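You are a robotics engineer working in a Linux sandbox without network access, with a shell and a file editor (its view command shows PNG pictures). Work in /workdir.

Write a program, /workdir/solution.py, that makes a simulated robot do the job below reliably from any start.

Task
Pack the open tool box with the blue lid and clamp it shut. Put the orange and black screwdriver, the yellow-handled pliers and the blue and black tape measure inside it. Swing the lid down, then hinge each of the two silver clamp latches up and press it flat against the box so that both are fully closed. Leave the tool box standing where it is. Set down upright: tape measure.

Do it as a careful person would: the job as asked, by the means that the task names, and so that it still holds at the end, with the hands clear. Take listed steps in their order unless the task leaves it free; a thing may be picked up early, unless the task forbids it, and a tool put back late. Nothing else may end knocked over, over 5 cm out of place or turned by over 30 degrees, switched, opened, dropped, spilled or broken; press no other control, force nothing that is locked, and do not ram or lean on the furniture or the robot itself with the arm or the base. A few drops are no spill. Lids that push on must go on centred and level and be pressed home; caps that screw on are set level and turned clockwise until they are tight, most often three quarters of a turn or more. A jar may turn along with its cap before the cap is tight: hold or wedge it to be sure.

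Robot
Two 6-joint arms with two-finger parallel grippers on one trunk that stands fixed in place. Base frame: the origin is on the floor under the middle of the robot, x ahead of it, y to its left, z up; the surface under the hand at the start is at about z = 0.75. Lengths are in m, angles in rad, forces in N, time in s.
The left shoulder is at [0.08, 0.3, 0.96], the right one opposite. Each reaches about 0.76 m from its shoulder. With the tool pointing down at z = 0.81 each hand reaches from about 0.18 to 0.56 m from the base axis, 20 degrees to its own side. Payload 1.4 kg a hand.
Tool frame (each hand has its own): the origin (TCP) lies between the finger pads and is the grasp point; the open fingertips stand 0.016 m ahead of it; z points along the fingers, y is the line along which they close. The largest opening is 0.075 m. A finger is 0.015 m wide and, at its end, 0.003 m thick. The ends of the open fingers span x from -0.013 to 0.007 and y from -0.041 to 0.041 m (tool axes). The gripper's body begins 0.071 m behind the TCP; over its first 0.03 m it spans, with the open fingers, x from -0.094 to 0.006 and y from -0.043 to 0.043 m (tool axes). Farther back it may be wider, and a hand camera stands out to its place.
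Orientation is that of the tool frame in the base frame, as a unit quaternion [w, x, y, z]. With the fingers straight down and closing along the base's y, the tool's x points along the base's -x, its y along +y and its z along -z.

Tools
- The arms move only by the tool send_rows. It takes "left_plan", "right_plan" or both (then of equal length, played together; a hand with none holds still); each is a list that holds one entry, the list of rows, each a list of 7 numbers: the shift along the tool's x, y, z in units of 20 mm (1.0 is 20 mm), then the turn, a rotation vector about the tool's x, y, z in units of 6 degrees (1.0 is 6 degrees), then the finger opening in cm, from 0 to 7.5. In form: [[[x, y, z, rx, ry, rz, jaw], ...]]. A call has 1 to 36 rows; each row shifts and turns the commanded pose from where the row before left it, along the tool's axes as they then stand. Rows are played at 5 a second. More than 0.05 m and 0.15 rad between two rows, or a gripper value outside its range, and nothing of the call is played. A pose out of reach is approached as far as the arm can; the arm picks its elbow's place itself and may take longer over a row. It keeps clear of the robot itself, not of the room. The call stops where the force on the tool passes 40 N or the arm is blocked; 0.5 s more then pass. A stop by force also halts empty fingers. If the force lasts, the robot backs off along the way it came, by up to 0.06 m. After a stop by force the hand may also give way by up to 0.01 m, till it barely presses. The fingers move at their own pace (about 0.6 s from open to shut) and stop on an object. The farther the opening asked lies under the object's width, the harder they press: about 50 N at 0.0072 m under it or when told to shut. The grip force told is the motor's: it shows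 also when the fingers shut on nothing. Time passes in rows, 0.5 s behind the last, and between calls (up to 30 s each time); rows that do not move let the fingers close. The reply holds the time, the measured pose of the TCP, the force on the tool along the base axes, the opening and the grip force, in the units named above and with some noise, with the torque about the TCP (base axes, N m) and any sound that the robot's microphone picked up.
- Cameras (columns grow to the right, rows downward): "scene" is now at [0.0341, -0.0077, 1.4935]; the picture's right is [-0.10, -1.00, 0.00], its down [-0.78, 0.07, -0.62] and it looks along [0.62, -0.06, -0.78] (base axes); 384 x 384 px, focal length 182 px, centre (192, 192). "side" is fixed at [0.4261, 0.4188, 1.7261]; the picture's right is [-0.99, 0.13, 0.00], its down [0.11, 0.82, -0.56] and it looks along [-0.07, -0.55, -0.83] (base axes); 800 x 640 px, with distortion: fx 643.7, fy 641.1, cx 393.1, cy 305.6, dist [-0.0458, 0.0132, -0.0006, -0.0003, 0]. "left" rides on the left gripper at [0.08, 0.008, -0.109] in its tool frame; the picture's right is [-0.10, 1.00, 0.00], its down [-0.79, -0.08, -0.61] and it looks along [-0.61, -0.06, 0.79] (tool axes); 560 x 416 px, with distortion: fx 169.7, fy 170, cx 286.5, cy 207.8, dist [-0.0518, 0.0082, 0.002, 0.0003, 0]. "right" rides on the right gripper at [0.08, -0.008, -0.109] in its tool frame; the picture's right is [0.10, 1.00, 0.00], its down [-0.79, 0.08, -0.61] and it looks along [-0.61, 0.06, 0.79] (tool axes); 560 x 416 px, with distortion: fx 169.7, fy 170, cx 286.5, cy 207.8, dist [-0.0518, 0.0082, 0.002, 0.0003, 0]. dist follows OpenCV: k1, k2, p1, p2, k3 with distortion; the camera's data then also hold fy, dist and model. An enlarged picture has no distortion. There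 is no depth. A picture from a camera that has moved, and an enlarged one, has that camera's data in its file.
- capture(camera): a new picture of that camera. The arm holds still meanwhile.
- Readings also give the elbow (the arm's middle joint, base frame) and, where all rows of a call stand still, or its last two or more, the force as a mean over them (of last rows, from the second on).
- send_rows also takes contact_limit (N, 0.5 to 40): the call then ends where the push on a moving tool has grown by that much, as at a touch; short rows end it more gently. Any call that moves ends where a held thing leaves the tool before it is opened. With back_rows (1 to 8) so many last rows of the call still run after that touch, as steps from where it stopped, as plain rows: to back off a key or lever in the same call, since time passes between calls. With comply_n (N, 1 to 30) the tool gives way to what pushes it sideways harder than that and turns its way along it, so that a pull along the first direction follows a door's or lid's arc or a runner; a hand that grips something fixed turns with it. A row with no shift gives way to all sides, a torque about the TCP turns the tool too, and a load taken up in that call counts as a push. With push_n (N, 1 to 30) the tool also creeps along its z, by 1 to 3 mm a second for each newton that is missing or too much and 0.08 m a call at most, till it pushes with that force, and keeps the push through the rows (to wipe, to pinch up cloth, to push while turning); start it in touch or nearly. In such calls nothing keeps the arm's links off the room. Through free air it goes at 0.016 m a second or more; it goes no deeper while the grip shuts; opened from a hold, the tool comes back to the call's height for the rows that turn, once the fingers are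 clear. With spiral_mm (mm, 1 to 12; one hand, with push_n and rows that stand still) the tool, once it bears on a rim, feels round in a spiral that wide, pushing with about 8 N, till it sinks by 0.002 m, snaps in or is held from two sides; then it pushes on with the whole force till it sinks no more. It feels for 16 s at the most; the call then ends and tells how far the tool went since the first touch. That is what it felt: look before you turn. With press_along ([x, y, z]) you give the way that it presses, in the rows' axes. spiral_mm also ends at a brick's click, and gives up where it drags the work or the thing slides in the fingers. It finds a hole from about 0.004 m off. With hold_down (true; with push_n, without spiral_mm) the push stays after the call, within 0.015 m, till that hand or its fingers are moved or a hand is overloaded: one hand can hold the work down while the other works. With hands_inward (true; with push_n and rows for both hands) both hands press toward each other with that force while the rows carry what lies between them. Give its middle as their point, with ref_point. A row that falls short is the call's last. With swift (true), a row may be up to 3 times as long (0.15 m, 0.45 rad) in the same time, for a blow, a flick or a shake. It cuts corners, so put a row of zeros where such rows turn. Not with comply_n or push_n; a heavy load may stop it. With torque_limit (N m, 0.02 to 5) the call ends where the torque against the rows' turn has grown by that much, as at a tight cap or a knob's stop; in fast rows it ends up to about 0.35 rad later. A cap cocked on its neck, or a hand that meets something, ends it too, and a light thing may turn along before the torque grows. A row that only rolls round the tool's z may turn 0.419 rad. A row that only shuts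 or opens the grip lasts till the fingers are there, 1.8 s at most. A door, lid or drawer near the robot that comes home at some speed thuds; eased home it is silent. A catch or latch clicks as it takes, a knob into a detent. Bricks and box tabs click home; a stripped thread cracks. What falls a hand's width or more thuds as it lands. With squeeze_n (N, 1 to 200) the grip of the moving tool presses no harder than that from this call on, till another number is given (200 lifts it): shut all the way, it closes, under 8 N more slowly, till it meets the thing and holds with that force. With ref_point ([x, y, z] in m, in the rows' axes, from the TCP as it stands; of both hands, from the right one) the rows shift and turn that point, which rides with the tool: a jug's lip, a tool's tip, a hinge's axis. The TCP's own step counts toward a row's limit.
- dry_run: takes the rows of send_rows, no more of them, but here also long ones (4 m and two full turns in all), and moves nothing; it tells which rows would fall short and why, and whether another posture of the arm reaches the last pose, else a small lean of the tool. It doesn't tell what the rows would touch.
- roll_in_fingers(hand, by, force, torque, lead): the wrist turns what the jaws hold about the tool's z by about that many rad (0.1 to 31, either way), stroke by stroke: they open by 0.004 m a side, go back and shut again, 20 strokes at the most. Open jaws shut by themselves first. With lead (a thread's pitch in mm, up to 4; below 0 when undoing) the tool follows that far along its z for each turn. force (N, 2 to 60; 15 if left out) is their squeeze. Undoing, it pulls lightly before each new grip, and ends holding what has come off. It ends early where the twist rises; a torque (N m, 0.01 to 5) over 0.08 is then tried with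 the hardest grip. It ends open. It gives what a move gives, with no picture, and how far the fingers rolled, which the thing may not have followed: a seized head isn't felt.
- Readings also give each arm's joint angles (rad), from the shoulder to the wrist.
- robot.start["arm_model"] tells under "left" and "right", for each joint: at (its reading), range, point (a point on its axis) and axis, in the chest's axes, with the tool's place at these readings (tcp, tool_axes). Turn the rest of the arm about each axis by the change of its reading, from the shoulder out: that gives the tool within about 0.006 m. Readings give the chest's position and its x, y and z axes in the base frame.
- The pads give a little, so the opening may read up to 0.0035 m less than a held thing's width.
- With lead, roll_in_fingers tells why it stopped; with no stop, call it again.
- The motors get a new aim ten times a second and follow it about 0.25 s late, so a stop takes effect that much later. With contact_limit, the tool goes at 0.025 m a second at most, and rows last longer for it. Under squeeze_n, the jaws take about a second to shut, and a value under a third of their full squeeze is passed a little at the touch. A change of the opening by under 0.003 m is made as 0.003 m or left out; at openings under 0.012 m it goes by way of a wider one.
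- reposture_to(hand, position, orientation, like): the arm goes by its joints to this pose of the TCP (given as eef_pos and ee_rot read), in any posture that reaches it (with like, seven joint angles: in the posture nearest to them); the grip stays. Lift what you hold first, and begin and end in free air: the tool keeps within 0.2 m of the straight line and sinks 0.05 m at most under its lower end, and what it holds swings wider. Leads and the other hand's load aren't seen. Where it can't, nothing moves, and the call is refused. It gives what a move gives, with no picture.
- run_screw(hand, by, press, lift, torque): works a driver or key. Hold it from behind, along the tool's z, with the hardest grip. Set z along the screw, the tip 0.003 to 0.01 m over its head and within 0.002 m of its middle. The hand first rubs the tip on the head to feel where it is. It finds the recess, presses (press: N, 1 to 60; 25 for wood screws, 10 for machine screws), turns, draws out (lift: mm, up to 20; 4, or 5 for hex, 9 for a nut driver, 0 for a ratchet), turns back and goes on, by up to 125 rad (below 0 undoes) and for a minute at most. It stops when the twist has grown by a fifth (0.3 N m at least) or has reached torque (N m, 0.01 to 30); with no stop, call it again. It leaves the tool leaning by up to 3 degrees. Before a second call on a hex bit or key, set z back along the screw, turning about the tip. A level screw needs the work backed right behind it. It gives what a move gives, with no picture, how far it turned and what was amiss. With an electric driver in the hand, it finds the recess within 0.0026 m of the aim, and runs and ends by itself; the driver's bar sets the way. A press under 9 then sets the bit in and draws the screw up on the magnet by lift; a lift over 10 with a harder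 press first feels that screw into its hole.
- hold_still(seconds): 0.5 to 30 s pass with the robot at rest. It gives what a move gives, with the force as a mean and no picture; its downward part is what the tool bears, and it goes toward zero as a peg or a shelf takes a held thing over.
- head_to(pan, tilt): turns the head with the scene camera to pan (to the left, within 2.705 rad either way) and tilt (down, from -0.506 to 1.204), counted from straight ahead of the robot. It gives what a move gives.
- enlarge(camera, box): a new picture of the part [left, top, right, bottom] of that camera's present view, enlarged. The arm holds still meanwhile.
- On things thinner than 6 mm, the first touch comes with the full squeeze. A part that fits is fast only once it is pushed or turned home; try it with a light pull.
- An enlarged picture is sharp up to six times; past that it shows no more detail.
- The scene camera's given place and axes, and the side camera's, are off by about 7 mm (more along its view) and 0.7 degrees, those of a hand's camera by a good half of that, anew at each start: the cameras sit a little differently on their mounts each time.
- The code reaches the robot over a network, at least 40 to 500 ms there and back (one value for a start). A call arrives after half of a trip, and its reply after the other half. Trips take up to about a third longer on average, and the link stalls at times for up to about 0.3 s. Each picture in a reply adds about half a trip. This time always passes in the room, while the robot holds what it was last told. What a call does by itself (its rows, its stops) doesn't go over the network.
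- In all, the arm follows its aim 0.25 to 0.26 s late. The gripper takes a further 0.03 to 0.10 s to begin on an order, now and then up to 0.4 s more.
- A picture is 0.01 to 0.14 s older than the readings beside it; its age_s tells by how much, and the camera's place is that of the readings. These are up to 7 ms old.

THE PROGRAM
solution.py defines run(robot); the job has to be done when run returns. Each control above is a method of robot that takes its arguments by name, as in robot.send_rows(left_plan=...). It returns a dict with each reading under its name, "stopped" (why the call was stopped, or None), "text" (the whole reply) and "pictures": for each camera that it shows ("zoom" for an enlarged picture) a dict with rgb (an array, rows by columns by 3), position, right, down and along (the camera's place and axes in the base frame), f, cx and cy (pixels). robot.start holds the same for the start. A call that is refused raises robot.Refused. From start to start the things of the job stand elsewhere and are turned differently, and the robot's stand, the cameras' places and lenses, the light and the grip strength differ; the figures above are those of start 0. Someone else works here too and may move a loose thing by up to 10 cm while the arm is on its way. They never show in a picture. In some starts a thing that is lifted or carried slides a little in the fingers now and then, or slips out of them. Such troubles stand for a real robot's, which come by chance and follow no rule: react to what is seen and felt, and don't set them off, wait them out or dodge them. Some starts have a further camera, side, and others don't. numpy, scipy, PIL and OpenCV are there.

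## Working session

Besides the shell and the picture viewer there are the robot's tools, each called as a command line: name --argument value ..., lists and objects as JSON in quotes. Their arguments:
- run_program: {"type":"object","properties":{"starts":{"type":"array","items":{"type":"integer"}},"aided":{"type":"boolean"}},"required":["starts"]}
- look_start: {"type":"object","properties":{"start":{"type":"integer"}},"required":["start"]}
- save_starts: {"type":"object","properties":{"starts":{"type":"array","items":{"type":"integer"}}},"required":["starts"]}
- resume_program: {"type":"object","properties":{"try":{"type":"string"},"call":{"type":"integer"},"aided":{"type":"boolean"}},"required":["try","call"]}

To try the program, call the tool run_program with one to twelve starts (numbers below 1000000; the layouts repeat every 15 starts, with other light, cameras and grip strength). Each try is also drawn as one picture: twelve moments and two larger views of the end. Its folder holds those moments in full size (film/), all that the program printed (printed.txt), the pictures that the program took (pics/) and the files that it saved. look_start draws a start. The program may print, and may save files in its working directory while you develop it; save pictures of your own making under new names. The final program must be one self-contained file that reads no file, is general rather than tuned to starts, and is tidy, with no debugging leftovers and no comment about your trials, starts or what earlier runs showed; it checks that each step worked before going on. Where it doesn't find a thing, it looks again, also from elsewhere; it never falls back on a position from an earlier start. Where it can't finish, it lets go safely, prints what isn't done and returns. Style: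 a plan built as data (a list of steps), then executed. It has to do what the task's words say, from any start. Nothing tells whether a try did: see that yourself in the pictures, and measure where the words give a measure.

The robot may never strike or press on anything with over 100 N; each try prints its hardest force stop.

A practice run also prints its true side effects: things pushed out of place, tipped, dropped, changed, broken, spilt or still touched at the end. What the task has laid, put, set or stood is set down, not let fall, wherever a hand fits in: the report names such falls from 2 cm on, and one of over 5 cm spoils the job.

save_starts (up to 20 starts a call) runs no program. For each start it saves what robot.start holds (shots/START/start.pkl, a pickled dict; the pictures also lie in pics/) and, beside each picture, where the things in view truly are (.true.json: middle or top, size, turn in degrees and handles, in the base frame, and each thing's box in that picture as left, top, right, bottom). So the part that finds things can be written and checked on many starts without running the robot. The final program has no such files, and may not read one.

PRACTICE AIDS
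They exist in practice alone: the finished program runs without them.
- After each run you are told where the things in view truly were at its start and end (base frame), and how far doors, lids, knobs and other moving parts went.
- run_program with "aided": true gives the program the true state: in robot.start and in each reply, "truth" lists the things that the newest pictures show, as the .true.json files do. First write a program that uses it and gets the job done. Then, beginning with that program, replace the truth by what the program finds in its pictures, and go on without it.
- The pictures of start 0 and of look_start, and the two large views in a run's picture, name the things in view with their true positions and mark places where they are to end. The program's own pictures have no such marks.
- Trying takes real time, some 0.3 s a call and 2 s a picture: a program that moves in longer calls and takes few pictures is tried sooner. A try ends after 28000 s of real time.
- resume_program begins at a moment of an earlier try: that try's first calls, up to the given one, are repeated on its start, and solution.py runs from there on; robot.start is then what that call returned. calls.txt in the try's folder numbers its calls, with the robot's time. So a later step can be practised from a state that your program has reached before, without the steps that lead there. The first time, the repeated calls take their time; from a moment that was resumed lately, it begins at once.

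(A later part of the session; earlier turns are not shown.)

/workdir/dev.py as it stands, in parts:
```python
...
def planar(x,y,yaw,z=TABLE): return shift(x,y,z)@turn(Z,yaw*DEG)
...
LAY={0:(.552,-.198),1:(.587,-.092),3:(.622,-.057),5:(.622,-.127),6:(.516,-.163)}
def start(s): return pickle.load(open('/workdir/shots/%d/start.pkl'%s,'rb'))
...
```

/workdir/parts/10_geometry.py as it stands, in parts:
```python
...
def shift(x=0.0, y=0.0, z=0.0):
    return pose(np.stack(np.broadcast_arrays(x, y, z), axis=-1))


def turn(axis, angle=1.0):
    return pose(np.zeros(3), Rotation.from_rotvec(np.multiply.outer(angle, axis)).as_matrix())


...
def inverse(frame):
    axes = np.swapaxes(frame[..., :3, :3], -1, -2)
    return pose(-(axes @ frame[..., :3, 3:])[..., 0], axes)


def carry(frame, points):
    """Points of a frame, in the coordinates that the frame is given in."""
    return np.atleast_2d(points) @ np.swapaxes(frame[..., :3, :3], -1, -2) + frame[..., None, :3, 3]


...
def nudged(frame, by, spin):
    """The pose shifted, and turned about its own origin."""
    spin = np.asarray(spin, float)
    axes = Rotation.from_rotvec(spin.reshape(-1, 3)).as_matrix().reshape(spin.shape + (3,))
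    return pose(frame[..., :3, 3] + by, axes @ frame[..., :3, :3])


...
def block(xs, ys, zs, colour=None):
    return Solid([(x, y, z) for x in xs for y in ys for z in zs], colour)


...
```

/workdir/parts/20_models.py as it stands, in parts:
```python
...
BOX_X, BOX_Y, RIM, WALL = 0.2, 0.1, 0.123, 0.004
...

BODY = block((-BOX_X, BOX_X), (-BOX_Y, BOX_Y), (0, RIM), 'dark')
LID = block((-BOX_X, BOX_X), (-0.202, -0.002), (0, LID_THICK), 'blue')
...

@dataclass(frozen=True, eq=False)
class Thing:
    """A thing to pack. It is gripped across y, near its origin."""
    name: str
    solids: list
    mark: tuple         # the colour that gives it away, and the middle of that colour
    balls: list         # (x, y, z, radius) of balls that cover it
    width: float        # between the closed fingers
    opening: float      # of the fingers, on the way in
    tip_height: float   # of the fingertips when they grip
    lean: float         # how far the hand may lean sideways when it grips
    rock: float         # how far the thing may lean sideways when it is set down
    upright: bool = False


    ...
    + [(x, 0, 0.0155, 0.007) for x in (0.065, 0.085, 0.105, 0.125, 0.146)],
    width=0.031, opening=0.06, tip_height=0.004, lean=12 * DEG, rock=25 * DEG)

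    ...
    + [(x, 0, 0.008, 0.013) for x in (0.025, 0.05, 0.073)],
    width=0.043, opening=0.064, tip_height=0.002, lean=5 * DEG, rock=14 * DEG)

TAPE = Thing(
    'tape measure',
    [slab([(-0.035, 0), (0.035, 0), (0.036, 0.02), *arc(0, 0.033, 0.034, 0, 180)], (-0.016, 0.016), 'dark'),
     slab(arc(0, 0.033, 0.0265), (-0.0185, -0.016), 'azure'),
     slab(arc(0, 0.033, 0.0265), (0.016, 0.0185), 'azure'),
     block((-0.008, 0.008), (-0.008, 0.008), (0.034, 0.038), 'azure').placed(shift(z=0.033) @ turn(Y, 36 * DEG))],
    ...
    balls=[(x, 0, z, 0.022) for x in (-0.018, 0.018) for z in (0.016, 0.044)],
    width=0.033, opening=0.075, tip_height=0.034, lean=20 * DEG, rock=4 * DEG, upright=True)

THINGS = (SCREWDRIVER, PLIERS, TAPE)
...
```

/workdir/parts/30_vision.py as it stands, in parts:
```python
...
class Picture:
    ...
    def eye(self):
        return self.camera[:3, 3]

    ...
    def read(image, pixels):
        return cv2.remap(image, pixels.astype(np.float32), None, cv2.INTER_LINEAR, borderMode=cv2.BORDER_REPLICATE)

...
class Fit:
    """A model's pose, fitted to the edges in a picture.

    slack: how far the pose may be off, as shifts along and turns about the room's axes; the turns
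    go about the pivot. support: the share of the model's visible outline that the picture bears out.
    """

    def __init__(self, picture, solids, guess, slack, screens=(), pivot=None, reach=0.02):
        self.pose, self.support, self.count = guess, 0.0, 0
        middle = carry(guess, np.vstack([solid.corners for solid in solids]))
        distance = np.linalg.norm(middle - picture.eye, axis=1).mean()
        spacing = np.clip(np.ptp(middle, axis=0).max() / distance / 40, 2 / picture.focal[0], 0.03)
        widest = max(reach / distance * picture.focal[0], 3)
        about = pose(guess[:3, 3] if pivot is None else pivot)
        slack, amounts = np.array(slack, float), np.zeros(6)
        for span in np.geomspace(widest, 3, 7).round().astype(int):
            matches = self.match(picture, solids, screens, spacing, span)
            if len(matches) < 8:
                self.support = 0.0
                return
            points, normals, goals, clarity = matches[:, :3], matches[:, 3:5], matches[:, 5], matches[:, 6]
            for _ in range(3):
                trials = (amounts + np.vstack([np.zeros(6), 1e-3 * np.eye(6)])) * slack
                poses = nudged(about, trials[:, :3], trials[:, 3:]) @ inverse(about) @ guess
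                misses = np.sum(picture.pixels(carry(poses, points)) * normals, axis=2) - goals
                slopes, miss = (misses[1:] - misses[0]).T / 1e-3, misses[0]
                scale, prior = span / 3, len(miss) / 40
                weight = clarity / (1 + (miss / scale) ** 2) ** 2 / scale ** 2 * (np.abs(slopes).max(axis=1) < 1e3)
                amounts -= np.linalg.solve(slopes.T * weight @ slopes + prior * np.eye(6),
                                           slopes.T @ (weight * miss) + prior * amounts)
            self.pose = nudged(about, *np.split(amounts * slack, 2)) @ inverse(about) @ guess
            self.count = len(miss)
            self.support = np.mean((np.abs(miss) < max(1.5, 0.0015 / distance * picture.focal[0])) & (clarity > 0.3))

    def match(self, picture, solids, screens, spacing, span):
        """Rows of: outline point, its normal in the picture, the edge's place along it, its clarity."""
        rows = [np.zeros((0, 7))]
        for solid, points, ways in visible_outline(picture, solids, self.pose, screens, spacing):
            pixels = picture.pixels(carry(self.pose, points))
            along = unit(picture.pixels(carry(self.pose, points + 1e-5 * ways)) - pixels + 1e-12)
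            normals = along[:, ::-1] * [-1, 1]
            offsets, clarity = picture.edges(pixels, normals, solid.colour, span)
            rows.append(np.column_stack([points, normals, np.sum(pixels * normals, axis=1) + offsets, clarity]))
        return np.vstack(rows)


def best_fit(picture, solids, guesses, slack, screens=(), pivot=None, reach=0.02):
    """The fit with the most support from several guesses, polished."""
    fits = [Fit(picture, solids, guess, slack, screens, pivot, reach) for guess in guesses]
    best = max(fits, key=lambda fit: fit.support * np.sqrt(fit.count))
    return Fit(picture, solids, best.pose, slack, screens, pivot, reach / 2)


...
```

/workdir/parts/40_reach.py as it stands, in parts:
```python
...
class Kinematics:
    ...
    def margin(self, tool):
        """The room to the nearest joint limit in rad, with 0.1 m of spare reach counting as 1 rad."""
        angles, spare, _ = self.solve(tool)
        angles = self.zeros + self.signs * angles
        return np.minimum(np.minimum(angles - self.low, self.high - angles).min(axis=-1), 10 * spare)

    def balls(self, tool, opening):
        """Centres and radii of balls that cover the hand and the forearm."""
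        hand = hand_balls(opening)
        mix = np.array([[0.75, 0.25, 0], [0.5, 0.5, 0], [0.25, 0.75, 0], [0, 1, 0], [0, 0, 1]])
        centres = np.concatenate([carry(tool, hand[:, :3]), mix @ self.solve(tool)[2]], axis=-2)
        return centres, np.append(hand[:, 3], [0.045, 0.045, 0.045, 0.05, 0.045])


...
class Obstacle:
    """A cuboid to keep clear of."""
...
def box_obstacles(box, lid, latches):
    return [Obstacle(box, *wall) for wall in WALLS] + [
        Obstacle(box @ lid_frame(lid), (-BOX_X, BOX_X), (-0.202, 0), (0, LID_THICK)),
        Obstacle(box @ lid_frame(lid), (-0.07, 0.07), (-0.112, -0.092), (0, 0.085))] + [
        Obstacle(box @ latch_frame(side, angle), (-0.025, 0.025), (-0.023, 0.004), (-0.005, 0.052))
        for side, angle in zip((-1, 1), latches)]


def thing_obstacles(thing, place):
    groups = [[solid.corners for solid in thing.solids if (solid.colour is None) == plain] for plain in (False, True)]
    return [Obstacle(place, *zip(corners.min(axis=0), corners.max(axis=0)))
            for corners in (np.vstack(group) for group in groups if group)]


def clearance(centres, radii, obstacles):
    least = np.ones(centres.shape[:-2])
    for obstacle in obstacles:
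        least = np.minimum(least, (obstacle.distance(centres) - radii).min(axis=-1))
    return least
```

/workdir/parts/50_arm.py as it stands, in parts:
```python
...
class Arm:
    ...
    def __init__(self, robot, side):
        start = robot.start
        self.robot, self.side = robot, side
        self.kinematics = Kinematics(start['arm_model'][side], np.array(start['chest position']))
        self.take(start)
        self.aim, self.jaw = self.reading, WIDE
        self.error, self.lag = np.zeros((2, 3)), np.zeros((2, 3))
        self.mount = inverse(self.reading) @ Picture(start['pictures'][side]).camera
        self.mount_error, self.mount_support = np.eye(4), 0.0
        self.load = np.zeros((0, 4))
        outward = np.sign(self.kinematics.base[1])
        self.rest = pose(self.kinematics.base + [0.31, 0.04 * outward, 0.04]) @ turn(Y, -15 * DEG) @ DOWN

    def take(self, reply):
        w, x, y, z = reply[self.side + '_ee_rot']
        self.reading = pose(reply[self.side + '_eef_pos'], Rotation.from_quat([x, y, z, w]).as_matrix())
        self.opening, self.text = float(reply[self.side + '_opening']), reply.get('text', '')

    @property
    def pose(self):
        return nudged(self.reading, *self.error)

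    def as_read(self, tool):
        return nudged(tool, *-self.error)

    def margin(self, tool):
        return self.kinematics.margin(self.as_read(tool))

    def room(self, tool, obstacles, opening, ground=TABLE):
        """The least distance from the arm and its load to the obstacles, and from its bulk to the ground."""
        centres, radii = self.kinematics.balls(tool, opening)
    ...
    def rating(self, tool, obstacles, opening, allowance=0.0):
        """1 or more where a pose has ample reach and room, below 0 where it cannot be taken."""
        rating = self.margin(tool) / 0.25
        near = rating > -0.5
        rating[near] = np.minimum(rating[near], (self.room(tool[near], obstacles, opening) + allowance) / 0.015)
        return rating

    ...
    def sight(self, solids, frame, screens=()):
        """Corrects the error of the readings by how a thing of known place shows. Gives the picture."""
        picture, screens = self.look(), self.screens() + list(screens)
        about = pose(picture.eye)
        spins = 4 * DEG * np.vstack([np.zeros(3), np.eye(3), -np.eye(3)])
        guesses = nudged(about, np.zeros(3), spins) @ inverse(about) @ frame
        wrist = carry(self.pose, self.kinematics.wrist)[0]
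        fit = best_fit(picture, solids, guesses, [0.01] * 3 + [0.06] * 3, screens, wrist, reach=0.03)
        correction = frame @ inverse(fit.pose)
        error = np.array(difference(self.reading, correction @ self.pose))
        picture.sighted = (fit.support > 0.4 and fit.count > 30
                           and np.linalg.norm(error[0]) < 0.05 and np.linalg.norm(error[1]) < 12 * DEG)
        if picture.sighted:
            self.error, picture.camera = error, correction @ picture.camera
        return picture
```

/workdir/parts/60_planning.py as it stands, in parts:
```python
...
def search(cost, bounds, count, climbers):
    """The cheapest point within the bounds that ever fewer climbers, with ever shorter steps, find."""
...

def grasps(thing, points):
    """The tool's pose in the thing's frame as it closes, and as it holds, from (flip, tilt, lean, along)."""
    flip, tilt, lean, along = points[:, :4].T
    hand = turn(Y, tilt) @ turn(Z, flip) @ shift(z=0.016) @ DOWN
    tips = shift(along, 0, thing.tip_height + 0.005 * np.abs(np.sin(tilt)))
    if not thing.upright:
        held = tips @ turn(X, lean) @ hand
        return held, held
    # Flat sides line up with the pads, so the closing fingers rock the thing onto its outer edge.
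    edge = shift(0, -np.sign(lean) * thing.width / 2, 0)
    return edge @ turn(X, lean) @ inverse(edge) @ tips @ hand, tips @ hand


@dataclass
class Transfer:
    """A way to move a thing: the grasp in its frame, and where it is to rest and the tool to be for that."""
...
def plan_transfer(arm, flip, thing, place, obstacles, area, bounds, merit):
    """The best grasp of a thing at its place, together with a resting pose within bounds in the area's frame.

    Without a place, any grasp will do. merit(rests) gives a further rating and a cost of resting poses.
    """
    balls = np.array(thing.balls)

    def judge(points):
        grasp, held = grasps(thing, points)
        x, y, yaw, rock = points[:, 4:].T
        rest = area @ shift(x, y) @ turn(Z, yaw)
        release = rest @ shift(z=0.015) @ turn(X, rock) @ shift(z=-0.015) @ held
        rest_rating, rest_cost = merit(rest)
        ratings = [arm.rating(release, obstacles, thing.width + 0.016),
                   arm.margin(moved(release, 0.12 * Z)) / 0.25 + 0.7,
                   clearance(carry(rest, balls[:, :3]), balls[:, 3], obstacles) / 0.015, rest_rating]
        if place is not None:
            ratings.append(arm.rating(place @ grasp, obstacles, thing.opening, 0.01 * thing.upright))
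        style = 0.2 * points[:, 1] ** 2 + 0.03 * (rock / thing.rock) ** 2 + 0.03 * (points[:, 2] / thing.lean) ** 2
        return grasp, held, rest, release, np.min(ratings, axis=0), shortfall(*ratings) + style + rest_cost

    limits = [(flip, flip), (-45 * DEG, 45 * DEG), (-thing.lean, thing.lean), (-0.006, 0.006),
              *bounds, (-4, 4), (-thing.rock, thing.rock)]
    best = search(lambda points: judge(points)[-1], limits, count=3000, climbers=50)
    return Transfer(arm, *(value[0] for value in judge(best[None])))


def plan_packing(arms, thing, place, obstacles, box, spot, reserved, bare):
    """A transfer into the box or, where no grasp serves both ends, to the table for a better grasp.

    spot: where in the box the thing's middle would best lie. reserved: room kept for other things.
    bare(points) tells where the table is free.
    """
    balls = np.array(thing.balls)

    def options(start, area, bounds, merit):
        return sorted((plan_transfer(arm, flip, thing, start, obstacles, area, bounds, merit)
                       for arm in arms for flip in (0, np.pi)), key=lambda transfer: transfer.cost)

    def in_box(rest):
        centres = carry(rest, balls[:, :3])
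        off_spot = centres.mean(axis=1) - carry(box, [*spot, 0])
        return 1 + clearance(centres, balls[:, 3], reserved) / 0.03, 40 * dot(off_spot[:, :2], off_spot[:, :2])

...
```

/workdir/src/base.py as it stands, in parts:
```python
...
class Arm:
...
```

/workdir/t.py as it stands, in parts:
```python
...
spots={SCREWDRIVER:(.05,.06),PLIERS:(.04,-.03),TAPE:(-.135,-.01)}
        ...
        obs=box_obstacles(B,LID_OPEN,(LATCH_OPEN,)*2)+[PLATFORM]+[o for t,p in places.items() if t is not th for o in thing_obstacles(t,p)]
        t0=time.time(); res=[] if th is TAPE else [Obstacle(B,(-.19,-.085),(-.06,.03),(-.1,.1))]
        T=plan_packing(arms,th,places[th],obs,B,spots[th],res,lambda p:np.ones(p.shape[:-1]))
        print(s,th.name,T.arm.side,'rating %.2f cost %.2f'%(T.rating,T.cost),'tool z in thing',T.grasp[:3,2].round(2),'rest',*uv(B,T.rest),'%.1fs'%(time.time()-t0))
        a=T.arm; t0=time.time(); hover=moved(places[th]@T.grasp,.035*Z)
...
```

```bash
cd /workdir; cat > t2.py <<'EOF'
from dev import *
for f in('50_arm','60_planning'): exec(open('parts/%s.py'%f).read())
class R: start=start(0)
arms=[Arm(R,s) for s in('left','right')]
rel={SCREWDRIVER:shift(-.23,-.144)@turn(Z,-np.pi/2),PLIERS:shift(-.236,.2)@turn(Z,-np.pi/2),TAPE:shift(-.2305,0)@turn(Z,-np.pi/2)}
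op=.055
def G(p):
    flip,tilt,lean,along,twist=p.T; h=.0155
    depth=(h-.002-.005*abs(np.sin(tilt))-op/2*abs(np.sin(lean)))/np.cos(lean)
    return shift(along,0,h)@turn(Z,twist)@turn(X,lean)@shift(z=-depth)@turn(Y,tilt)@turn(Z,flip)@shift(z=.016)@DOWN
for s in(6,0):
  B=planar(*LAY[s],-45); places={t:B@r for t,r in rel.items()}
  for notape in(0,1):
   obs=box_obstacles(B,LID_OPEN,(LATCH_OPEN,)*2)+[PLATFORM]+[o for t,p in places.items() if t is not SCREWDRIVER and not(notape and t is TAPE) for o in thing_obstacles(t,p)]
   for L,A,W in((12,.006,0),(18,.02,0),(18,.02,20),(18,.035,30)):
    for a in arms:
      for flip in(0,np.pi):
        f=lambda p:-a.rating(places[SCREWDRIVER]@G(p),obs,op)
        b=search(f,[(flip,flip),(-.8,.8),(-L*DEG,L*DEG),(-A,A),(-W*DEG,W*DEG)],3000,50)
        T=places[SCREWDRIVER]@G(b[None])
        if f(b[None])[0]<.3: print(s,notape,(L,A,W),a.side,int(flip>0),'%.2f'%-f(b[None])[0],(b[[1,2,4]]/DEG).round(),b[3].round(3),'margin %.2f'%a.margin(T)[0],[round(a.room(T,[o],op)[0],3) for o in(obs[0],obs[2],obs[6],PLATFORM)])
EOF
python3 t2.py
```

```text
6 0 (12, 0.006, 0) left 0 -0.24 [-18.  -2.   0.] -0.002 margin 0.75 [np.float64(-0.004), np.float64(-0.004), np.float64(0.034), np.float64(-0.004)]
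6 0 (18, 0.02, 0) left 0 -0.23 [-8. -2.  0.] -0.018 margin 0.69 [np.float64(-0.003), np.float64(-0.003), np.float64(0.034), np.float64(-0.003)]
6 0 (18, 0.02, 20) left 0 0.40 [  0. -13.  20.] -0.006 margin 0.19 [np.float64(0.006), np.float64(0.006), np.float64(0.006), np.float64(0.006)]
6 0 (18, 0.02, 20) left 1 -0.08 [-18.   7.  17.] 0.018 margin -0.02 [np.float64(-0.001), np.float64(-0.001), np.float64(0.036), np.float64(-0.001)]
6 0 (18, 0.02, 20) right 1 0.17 [46. -1. 20.] -0.012 margin 0.18 [np.float64(0.003), np.float64(0.004), np.float64(0.016), np.float64(0.003)]
6 0 (18, 0.035, 30) left 0 0.55 [-15. -18.  30.] 0.032 margin 0.44 [np.float64(0.008), np.float64(0.008), np.float64(0.009), np.float64(0.008)]
6 0 (18, 0.035, 30) left 1 0.04 [-29.  10.  15.] 0.035 margin 0.01 [np.float64(0.001), np.float64(0.001), np.float64(0.025), np.float64(0.001)]
6 0 (18, 0.035, 30) right 1 0.49 [ 46. -12.  30.] 0.008 margin 0.29 [np.float64(0.007), np.float64(0.014), np.float64(0.007), np.float64(0.008)]
6 1 (12, 0.006, 0) left 0 -0.24 [-22.  -3.   0.] 0.005 margin 0.77 [np.float64(-0.003), np.float64(-0.004), np.float64(0.033), np.float64(-0.004)]
6 1 (18, 0.02, 0) left 0 -0.20 [-30.  -3.   0.] 0.02 margin 0.79 [np.float64(-0.003), np.float64(-0.003), np.float64(0.033), np.float64(-0.003)]
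6 1 (18, 0.02, 20) left 0 0.40 [  1. -13.  20.] -0.007 margin 0.17 [np.float64(0.006), np.float64(0.006), np.float64(0.006), np.float64(0.006)]
6 1 (18, 0.02, 20) left 1 0.39 [-32.  18.  17.] -0.002 margin 0.10 [np.float64(0.006), np.float64(0.006), np.float64(0.017), np.float64(0.008)]
6 1 (18, 0.02, 20) right 1 0.56 [-36.  18.  20.] 0.002 margin 0.24 [np.float64(0.008), np.float64(0.008), np.float64(0.011), np.float64(0.008)]
6 1 (18, 0.035, 30) left 0 0.55 [-15. -18.  30.] 0.032 margin 0.43 [np.float64(0.008), np.float64(0.008), np.float64(0.009), np.float64(0.008)]
6 1 (18, 0.035, 30) left 1 0.39 [-33.  18.  17.] -0.002 margin 0.10 [np.float64(0.006), np.float64(0.006), np.float64(0.015), np.float64(0.009)]
6 1 (18, 0.035, 30) right 1 0.83 [-36.  13.  30.] 0.007 margin 0.34 [np.float64(0.012), np.float64(0.012), np.float64(0.012), np.float64(0.012)]
0 0 (12, 0.006, 0) left 0 0.84 [-7.  7.  0.] -0.005 margin 0.66 [np.float64(0.013), np.float64(0.013), np.float64(0.044), np.float64(0.013)]
0 0 (12, 0.006, 0) right 1 -0.12 [46. -4.  0.] -0.006 margin 0.14 [np.float64(0.017), np.float64(0.017), np.float64(0.017), np.float64(-0.002)]
0 0 (18, 0.02, 0) left 0 0.91 [2. 5. 0.] -0.02 margin 0.48 [np.float64(0.014), np.float64(0.014), np.float64(0.042), np.float64(0.014)]
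0 0 (18, 0.02, 0) left 1 -0.17 [ 3. 18.  0.] -0.02 margin 0.27 [np.float64(-0.002), np.float64(-0.003), np.float64(0.047), np.float64(-0.002)]
0 0 (18, 0.02, 0) right 1 0.12 [46. -0.  0.] -0.02 margin 0.18 [np.float64(0.01), np.float64(0.011), np.float64(0.015), np.float64(0.002)]
0 0 (18, 0.02, 20) left 0 1.25 [-7.  0. 20.] 0.011 margin 0.31 [np.float64(0.019), np.float64(0.019), np.float64(0.031), np.float64(0.019)]
0 0 (18, 0.02, 20) left 1 0.37 [-14.  18.  12.] 0.008 margin 0.09 [np.float64(0.006), np.float64(0.006), np.float64(0.036), np.float64(0.007)]
0 0 (18, 0.02, 20) right 0 -0.28 [ 45. -18.  20.] 0.02 margin -0.07 [np.float64(-0.004), np.float64(-0.004), np.float64(-0.004), np.float64(-0.004)]
0 0 (18, 0.02, 20) right 1 1.13 [46. -9. 20.] 0.007 margin 0.28 [np.float64(0.017), np.float64(0.02), np.float64(0.017), np.float64(0.017)]
0 0 (18, 0.035, 30) left 0 1.42 [-16.  -5.  30.] 0.035 margin 0.36 [np.float64(0.021), np.float64(0.021), np.float64(0.029), np.float64(0.021)]
0 0 (18, 0.035, 30) left 1 0.39 [-23.  18.  12.] 0.031 margin 0.10 [np.float64(0.006), np.float64(0.006), np.float64(0.028), np.float64(0.007)]
0 0 (18, 0.035, 30) right 0 0.81 [ 35. -18.  30.] 0.032 margin 0.20 [np.float64(0.012), np.float64(0.012), np.float64(0.012), np.float64(0.012)]
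0 0 (18, 0.035, 30) right 1 1.50 [39. -8. 30.] 0.031 margin 0.38 [np.float64(0.023), np.float64(0.023), np.float64(0.023), np.float64(0.023)]
0 1 (12, 0.006, 0) left 0 0.84 [-7.  6.  0.] -0.006 margin 0.65 [np.float64(0.013), np.float64(0.013), np.float64(0.044), np.float64(0.013)]
0 1 (12, 0.006, 0) right 1 -0.12 [46. -4.  0.] -0.006 margin 0.14 [np.float64(0.017), np.float64(0.017), np.float64(0.017), np.float64(-0.002)]
0 1 (18, 0.02, 0) left 0 0.91 [2. 5. 0.] -0.02 margin 0.48 [np.float64(0.014), np.float64(0.014), np.float64(0.042), np.float64(0.014)]
0 1 (18, 0.02, 0) left 1 -0.17 [ 3. 18.  0.] -0.02 margin 0.27 [np.float64(-0.002), np.float64(-0.003), np.float64(0.047), np.float64(-0.002)]
0 1 (18, 0.02, 0) right 1 0.12 [46. -0.  0.] -0.02 margin 0.18 [np.float64(0.01), np.float64(0.011), np.float64(0.015), np.float64(0.002)]
0 1 (18, 0.02, 20) left 0 1.25 [-6.  1. 20.] 0.01 margin 0.31 [np.float64(0.019), np.float64(0.019), np.float64(0.031), np.float64(0.019)]
0 1 (18, 0.02, 20) left 1 0.41 [-33.  18.  17.] -0.002 margin 0.10 [np.float64(0.006), np.float64(0.006), np.float64(0.016), np.float64(0.016)]
0 1 (18, 0.02, 20) right 0 -0.28 [ 45. -18.  20.] 0.02 margin -0.07 [np.float64(-0.004), np.float64(-0.004), np.float64(-0.004), np.float64(-0.004)]
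0 1 (18, 0.02, 20) right 1 1.13 [46. -9. 20.] 0.007 margin 0.28 [np.float64(0.017), np.float64(0.02), np.float64(0.017), np.float64(0.017)]
0 1 (18, 0.035, 30) left 0 1.41 [-15.  -4.  30.] 0.034 margin 0.36 [np.float64(0.021), np.float64(0.021), np.float64(0.029), np.float64(0.021)]
0 1 (18, 0.035, 30) left 1 0.41 [-28.  18.  15.] 0.008 margin 0.10 [np.float64(0.006), np.float64(0.006), np.float64(0.023), np.float64(0.023)]
0 1 (18, 0.035, 30) right 0 0.81 [ 35. -18.  30.] 0.032 margin 0.20 [np.float64(0.012), np.float64(0.012), np.float64(0.012), np.float64(0.012)]
0 1 (18, 0.035, 30) right 1 1.50 [39. -8. 30.] 0.031 margin 0.37 [np.float64(0.023), np.float64(0.024), np.float64(0.023), np.float64(0.023)]
```

View /workdir/shots/6/pics/000_side.png

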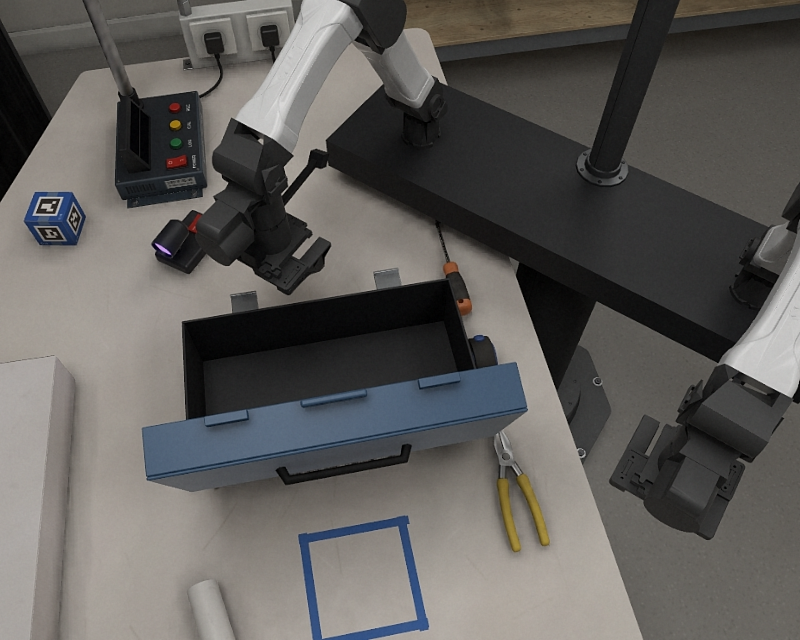

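```bash
cd /workdir
python3 - <<'EOF'
import re
p='parts/20_models.py'; s=open(p).read()
s=s.replace('''    tip_height: float   # of the fingertips when they grip
    lean: float         # how far the hand may lean sideways when it grips
    rock: float         # how far the thing may lean sideways when it is set down
    upright: bool = False
''','''    waist: float        # the height at which the pads bear on it
    leeway: tuple       # how far a grasp may lean sideways, be twisted, and lie off the origin
    rock: float         # how far it may lean sideways when it is set down
    berth: tuple        # the stretches of x and y in the box that are kept for it
    upright: bool = False
''')
s=s.replace("width=0.031, opening=0.06, tip_height=0.004, lean=12 * DEG, rock=25 * DEG)",
"""width=0.031, opening=0.06, waist=0.0155, leeway=(14 * DEG, 30 * DEG, 0.02), rock=25 * DEG,
    berth=((-0.06, 0.16), (0.03, 0.08)))""")
s=s.replace("width=0.043, opening=0.064, tip_height=0.002, lean=5 * DEG, rock=14 * DEG)",
"""width=0.043, opening=0.066, waist=0.008, leeway=(4 * DEG, 12 * DEG, 0.006), rock=14 * DEG,
    berth=((-0.06, 0.14), (-0.07, 0.0)))""")
s=s.replace("width=0.033, opening=0.075, tip_height=0.034, lean=20 * DEG, rock=4 * DEG, upright=True)",
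"""width=0.033, opening=0.075, waist=0.036, leeway=(20 * DEG, 0, 0.006), rock=4 * DEG,
    berth=((-0.19, -0.085), (-0.055, 0.035)), upright=True)""")
s=s.replace('''BODY = block(''','''WALLS = [wall for low, high in ((-1, -1), (1, 1)) for wall in ()]
BODY = block(''') if 0 else s
open(p,'w').write(s)

p='parts/30_vision.py'; s=open(p).read()
s=s.replace('''    slack: how far the pose may be off, as shifts along and turns about the room's axes; the turns
    go about the pivot. support: the share of the model's visible outline that the picture bears out.''',
'''    slack: how far the pose may be off, as shifts along and turns about the pivot's axes (the room's,
    if there is no pivot). support: the share of the visible outline that the picture bears out.''')
s=s.replace("about = pose(guess[:3, 3] if pivot is None else pivot)","pivot = pose(guess[:3, 3]) if pivot is None else pivot")
s=s.replace("poses = nudged(about, trials[:, :3], trials[:, 3:]) @ inverse(about) @ guess","poses = pivot @ nudged(np.eye(4), trials[:, :3], trials[:, 3:]) @ inverse(pivot) @ guess")
s=s.replace("self.pose = nudged(about, *np.split(amounts * slack, 2)) @ inverse(about) @ guess","self.pose = pivot @ nudged(np.eye(4), *np.split(amounts * slack, 2)) @ inverse(pivot) @ guess")
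s=s.replace('''    def match(self, picture''','''    @property
    def merit(self):
        return self.support * np.sqrt(self.count)

    def match(self, picture''')
s=s.replace("key=lambda fit: fit.support * np.sqrt(fit.count)","key=lambda fit: fit.merit")
open(p,'w').write(s)

p='parts/50_arm.py'; s=open(p).read()
s=s.replace("wrist = carry(self.pose, self.kinematics.wrist)[0]","wrist = self.pose @ pose(self.kinematics.wrist)")
s=s.replace("[0.31, 0.04 * outward, 0.04]","[0.29, 0.09 * outward, 0.04]")
open(p,'w').write(s)

p='parts/60_planning.py'; s=open(p).read()
a=s.index('def grasps'); b=s.index('@dataclass')
s=s[:a]+'''def grasps(thing, points):
    """The tool's pose in the thing's frame as it closes, and as it holds, from (flip, tilt, lean, twist, along)."""
    flip, tilt, lean, twist, along = points[:, :5].T
    waist, hand = shift(along, 0, thing.waist), turn(Y, tilt) @ turn(Z, flip) @ shift(z=0.016) @ DOWN
    if thing.upright:
        # Flat sides line up with the pads, so the closing fingers rock the thing onto its outer edge.
        edge = shift(0, -np.sign(lean) * thing.width / 2, 0)
        return edge @ turn(X, lean) @ inverse(edge) @ waist @ hand, waist @ hand
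    # The lower fingertip goes down to the table, and the closing fingers take the twist out.
    depth = thing.waist - 0.005 * np.abs(np.sin(tilt)) - thing.opening / 2 * np.abs(np.sin(lean))
    hand = turn(X, lean) @ shift(z=-depth / np.cos(lean)) @ hand
    return waist @ turn(Z, twist) @ hand, waist @ hand


'''+s[b:]
s=s.replace("x, y, yaw, rock = points[:, 4:].T","x, y, yaw, rock = points[:, 5:].T")
s=s.replace("style = 0.2 * points[:, 1] ** 2 + 0.03 * (rock / thing.rock) ** 2 + 0.03 * (points[:, 2] / thing.lean) ** 2",
 "style = 0.2 * points[:, 1] ** 2 + (points[:, [2, 3, 4, 8]] / ([*thing.leeway, thing.rock] + np.float64(1e-9))) ** 2 @ [0.1, 0.25, 0.1, 0.05]")
s=s.replace('''    limits = [(flip, flip), (-45 * DEG, 45 * DEG), (-thing.lean, thing.lean), (-0.006, 0.006),
''','''    limits = [(flip, flip), (-45 * DEG, 45 * DEG), *((-most, most) for most in thing.leeway),
''')
s=s.replace("box, spot, reserved, bare):","box, later, bare):")
s=s.replace("spot: where in the box the thing's middle would best lie. reserved: room kept for other things.\n    bare(points) tells where the table is free.","later: the things whose berths are to stay free. bare(points) tells where the table is free.")
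s=s.replace("carry(box, [*spot, 0])","carry(box, [*np.mean(thing.berth, axis=1), 0])")
s=s.replace('''    balls = np.array(thing.balls)

    def options''','''    balls = np.array(thing.balls)
    reserved = [Obstacle(box, *other.berth, (-RIM, RIM)) for other in later]

    def options''')
s=s.replace("return 1 + clearance(centres, balls[:, 3], reserved) / 0.03","return 1.2 + clearance(centres, balls[:, 3], reserved) / 0.02")
open(p,'w').write(s)

s=open('t.py').read()
s=s.replace("res=[] if th is TAPE else [Obstacle(B,(-.19,-.085),(-.06,.03),(-.1,.1))]","res=THINGS[THINGS.index(th)+1:]").replace("B,spots[th],res,","B,res,")
s=s.replace("'tool z in thing',T.grasp[:3,2].round(2)","'z',T.grasp[:3,2].round(2),'y',T.grasp[:3,1].round(2)")
open('t.py','w').write(s)
EOF
export OMP_NUM_THREADS=1 OPENBLAS_NUM_THREADS=1; python3 t.py 0 1 3 > v/a.txt & python3 t.py 5 6 > v/b.txt; wait; cat v/a.txt v/b.txt
```

```text
0 screwdriver right rating 1.06 cost 0.47 z [-0.6  -0.31 -0.73] y [ 0.4  -0.91  0.06] rest [0.086 0.047] -167 0.5s
      in margin 0.30 room 0.014 top 1.00 len 0.37      carry margin 0.35 room 0.019 top 0.96 len 0.53      out margin 0.38 room 0.033 top 1.00 len 0.38 0.8s
0 pliers left rating 0.81 cost 0.62 z [-0.05  0.07 -1.  ] y [-0.04 -1.   -0.07] rest [-0.26  -0.149] 131 1.7s
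      in margin 0.25 room 0.011 top 1.00 len 0.39      carry margin 0.38 room 0.022 top 0.90 len 0.50      out margin 0.38 room 0.021 top 1.00 len 0.57 0.8s
0 pliers right rating 0.78 cost 0.58 z [ 0.31 -0.03 -0.95] y [-0.01  1.   -0.03] rest [ 0.014 -0.027] 7 0.4s
      in margin 0.38 room 0.018 top 1.00 len 0.36      carry margin 0.26 room 0.017 top 0.93 len 0.47      out margin 0.21 room 0.019 top 1.00 len 0.37 0.8s
0 tape measure right rating 1.04 cost 0.26 z [-0.09  0.34 -0.94] y [-0.   -0.94 -0.34] rest [-0.135 -0.004] -171 0.5s
      in margin 0.29 room 0.006 top 1.00 len 0.48      carry margin 0.23 room 0.021 top 0.97 len 0.39      out margin 0.38 room 0.034 top 1.00 len 0.35 0.8s
1 screwdriver right rating 1.32 cost 0.20 z [-0.69 -0.11 -0.72] y [ 0.07 -0.99  0.08] rest [0.101 0.023] 175 0.4s
      in margin 0.38 room 0.014 top 1.00 len 0.46      carry margin 0.34 room 0.017 top 0.93 len 0.53      out margin 0.37 room 0.032 top 1.00 len 0.46 0.8s
1 pliers left rating 0.75 cost 0.75 z [-0.07  0.07 -0.99] y [ 0.   -1.   -0.07] rest [-0.225 -0.206] 150 1.8s
      in margin 0.18 room 0.010 top 1.00 len 0.35      carry margin 0.36 room 0.025 top 0.91 len 0.56      out margin 0.38 room 0.034 top 1.00 len 0.50 0.8s
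1 pliers right rating 0.72 cost 0.58 z [-0.26  0.02 -0.96] y [0.08 1.   0.  ] rest [ 0.002 -0.024] 163 0.5s
      in margin 0.31 room 0.024 top 1.00 len 0.39      carry margin 0.22 room 0.014 top 0.95 len 0.50      out margin 0.30 room 0.019 top 1.00 len 0.50 0.8s
1 tape measure right rating 1.00 cost 0.37 z [-0.27  0.33 -0.9 ] y [-0.   -0.94 -0.34] rest [-0.123 -0.03 ] -90 0.5s
      in margin 0.22 room 0.005 top 1.00 len 0.58      carry margin 0.34 room 0.022 top 0.96 len 0.38      out margin 0.34 room 0.038 top 1.00 len 0.44 0.8s
3 screwdriver right rating 1.17 cost 0.42 z [-0.68 -0.17 -0.71] y [ 0.08 -0.98  0.16] rest [0.052 0.048] -180 0.4s
      in margin 0.38 room 0.029 top 1.00 len 0.44      carry margin 0.26 room 0.024 top 0.93 len 0.51      out margin 0.29 room 0.033 top 1.00 len 0.51 0.8s
3 pliers left rating 0.76 cost 0.89 z [-0.24  0.08 -0.97] y [-0.07 -1.   -0.07] rest [-0.169 -0.23 ] 162 1.6s
      in margin 0.15 room 0.006 top 1.00 len 0.35      carry margin 0.34 room 0.019 top 0.92 len 0.61      out margin 0.36 room 0.032 top 1.00 len 0.53 0.8s
3 pliers left rating 0.83 cost 0.92 z [-0.7  -0.06 -0.71] y [ 0.09 -1.    0.  ] rest [-0.001 -0.027] -170 0.4s
      in margin 0.39 room 0.030 top 1.00 len 0.53      carry margin 0.22 room 0.013 top 0.94 len 0.50      out margin 0.19 room 0.017 top 1.04 len 0.65 0.8s
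3 tape measure left rating 0.92 cost 0.58 z [-0.41  0.31 -0.86] y [-0.   -0.94 -0.34] rest [-0.13   0.003] -179 0.4s
      in margin 0.40 room 0.005 top 1.00 len 0.34      carry margin 0.30 room 0.022 top 0.97 len 0.38      out margin 0.38 room 0.033 top 1.01 len 0.44 0.8s
5 screwdriver right rating 1.37 cost 0.24 z [-0.69 -0.08 -0.72] y [-0.04 -0.99  0.15] rest [0.084 0.031] 178 0.5s
      in margin 0.38 room 0.025 top 1.00 len 0.38      carry margin 0.34 room 0.019 top 0.93 len 0.56      out margin 0.33 room 0.031 top 1.00 len 0.47 0.8s
5 pliers left rating 0.54 cost 1.26 z [-0.27  0.08 -0.96] y [-0.06 -1.   -0.07] rest [-0.26  -0.196] 136 1.6s
      in margin 0.09 room -0.001 top 1.00 len 0.40      carry margin 0.19 room 0.014 top 0.88 len 0.56      out margin 0.38 room 0.051 top 1.00 len 0.50 0.8s
5 pliers right rating 0.76 cost 0.62 z [-0.38  0.03 -0.93] y [-0.02  1.    0.03] rest [ 0.    -0.024] 174 0.4s
      in margin 0.38 room 0.048 top 1.00 len 0.39      carry margin 0.20 room 0.014 top 0.95 len 0.50      out margin 0.21 room 0.016 top 1.00 len 0.49 0.8s
5 tape measure right rating 0.99 cost 0.45 z [-0.29  0.33 -0.9 ] y [-0.   -0.94 -0.34] rest [-0.128 -0.033] -90 0.4s
      in margin 0.39 room 0.005 top 1.00 len 0.54      carry margin 0.25 room 0.022 top 0.96 len 0.37      out margin 0.33 room 0.033 top 1.00 len 0.40 0.8s
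6 screwdriver right rating 0.32 cost 1.61 z [-0.56 -0.45 -0.7 ] y [ 0.46 -0.87  0.19] rest [0.105 0.038] 177 1.8s
      in margin 0.31 room -0.003 top 1.00 len 0.40      carry margin 0.41 room 0.007 top 0.99 len 0.58      out margin 0.38 room 0.033 top 1.00 len 0.38 0.8s
6 pliers left rating 0.43 cost 1.42 z [ 0.48  0.08 -0.87] y [-0.21  0.98 -0.02] rest [-0.113 -0.24 ] -39 1.8s
      in margin 0.11 room -0.002 top 1.00 len 0.40      carry margin 0.12 room -0.001 top 0.97 len 0.78      out margin 0.38 room 0.022 top 1.00 len 0.70 0.8s
6 pliers right rating 1.15 cost 0.15 z [-0.14  0.   -0.99] y [ 0.11  0.99 -0.01] rest [ 0.017 -0.021] 162 0.5s
      in margin 0.39 room 0.025 top 1.00 len 0.26      carry margin 0.25 room 0.022 top 0.94 len 0.51      out margin 0.31 room 0.020 top 1.00 len 0.37 0.7s
6 tape measure right rating 1.04 cost 0.24 z [-0.04  0.34 -0.94] y [-0.   -0.94 -0.34] rest [-0.135 -0.01 ] -179 0.5s
      in margin 0.31 room 0.006 top 1.00 len 0.53      carry margin 0.23 room 0.021 top 0.97 len 0.39      out margin 0.38 room 0.029 top 1.00 len 0.37 0.8s
```

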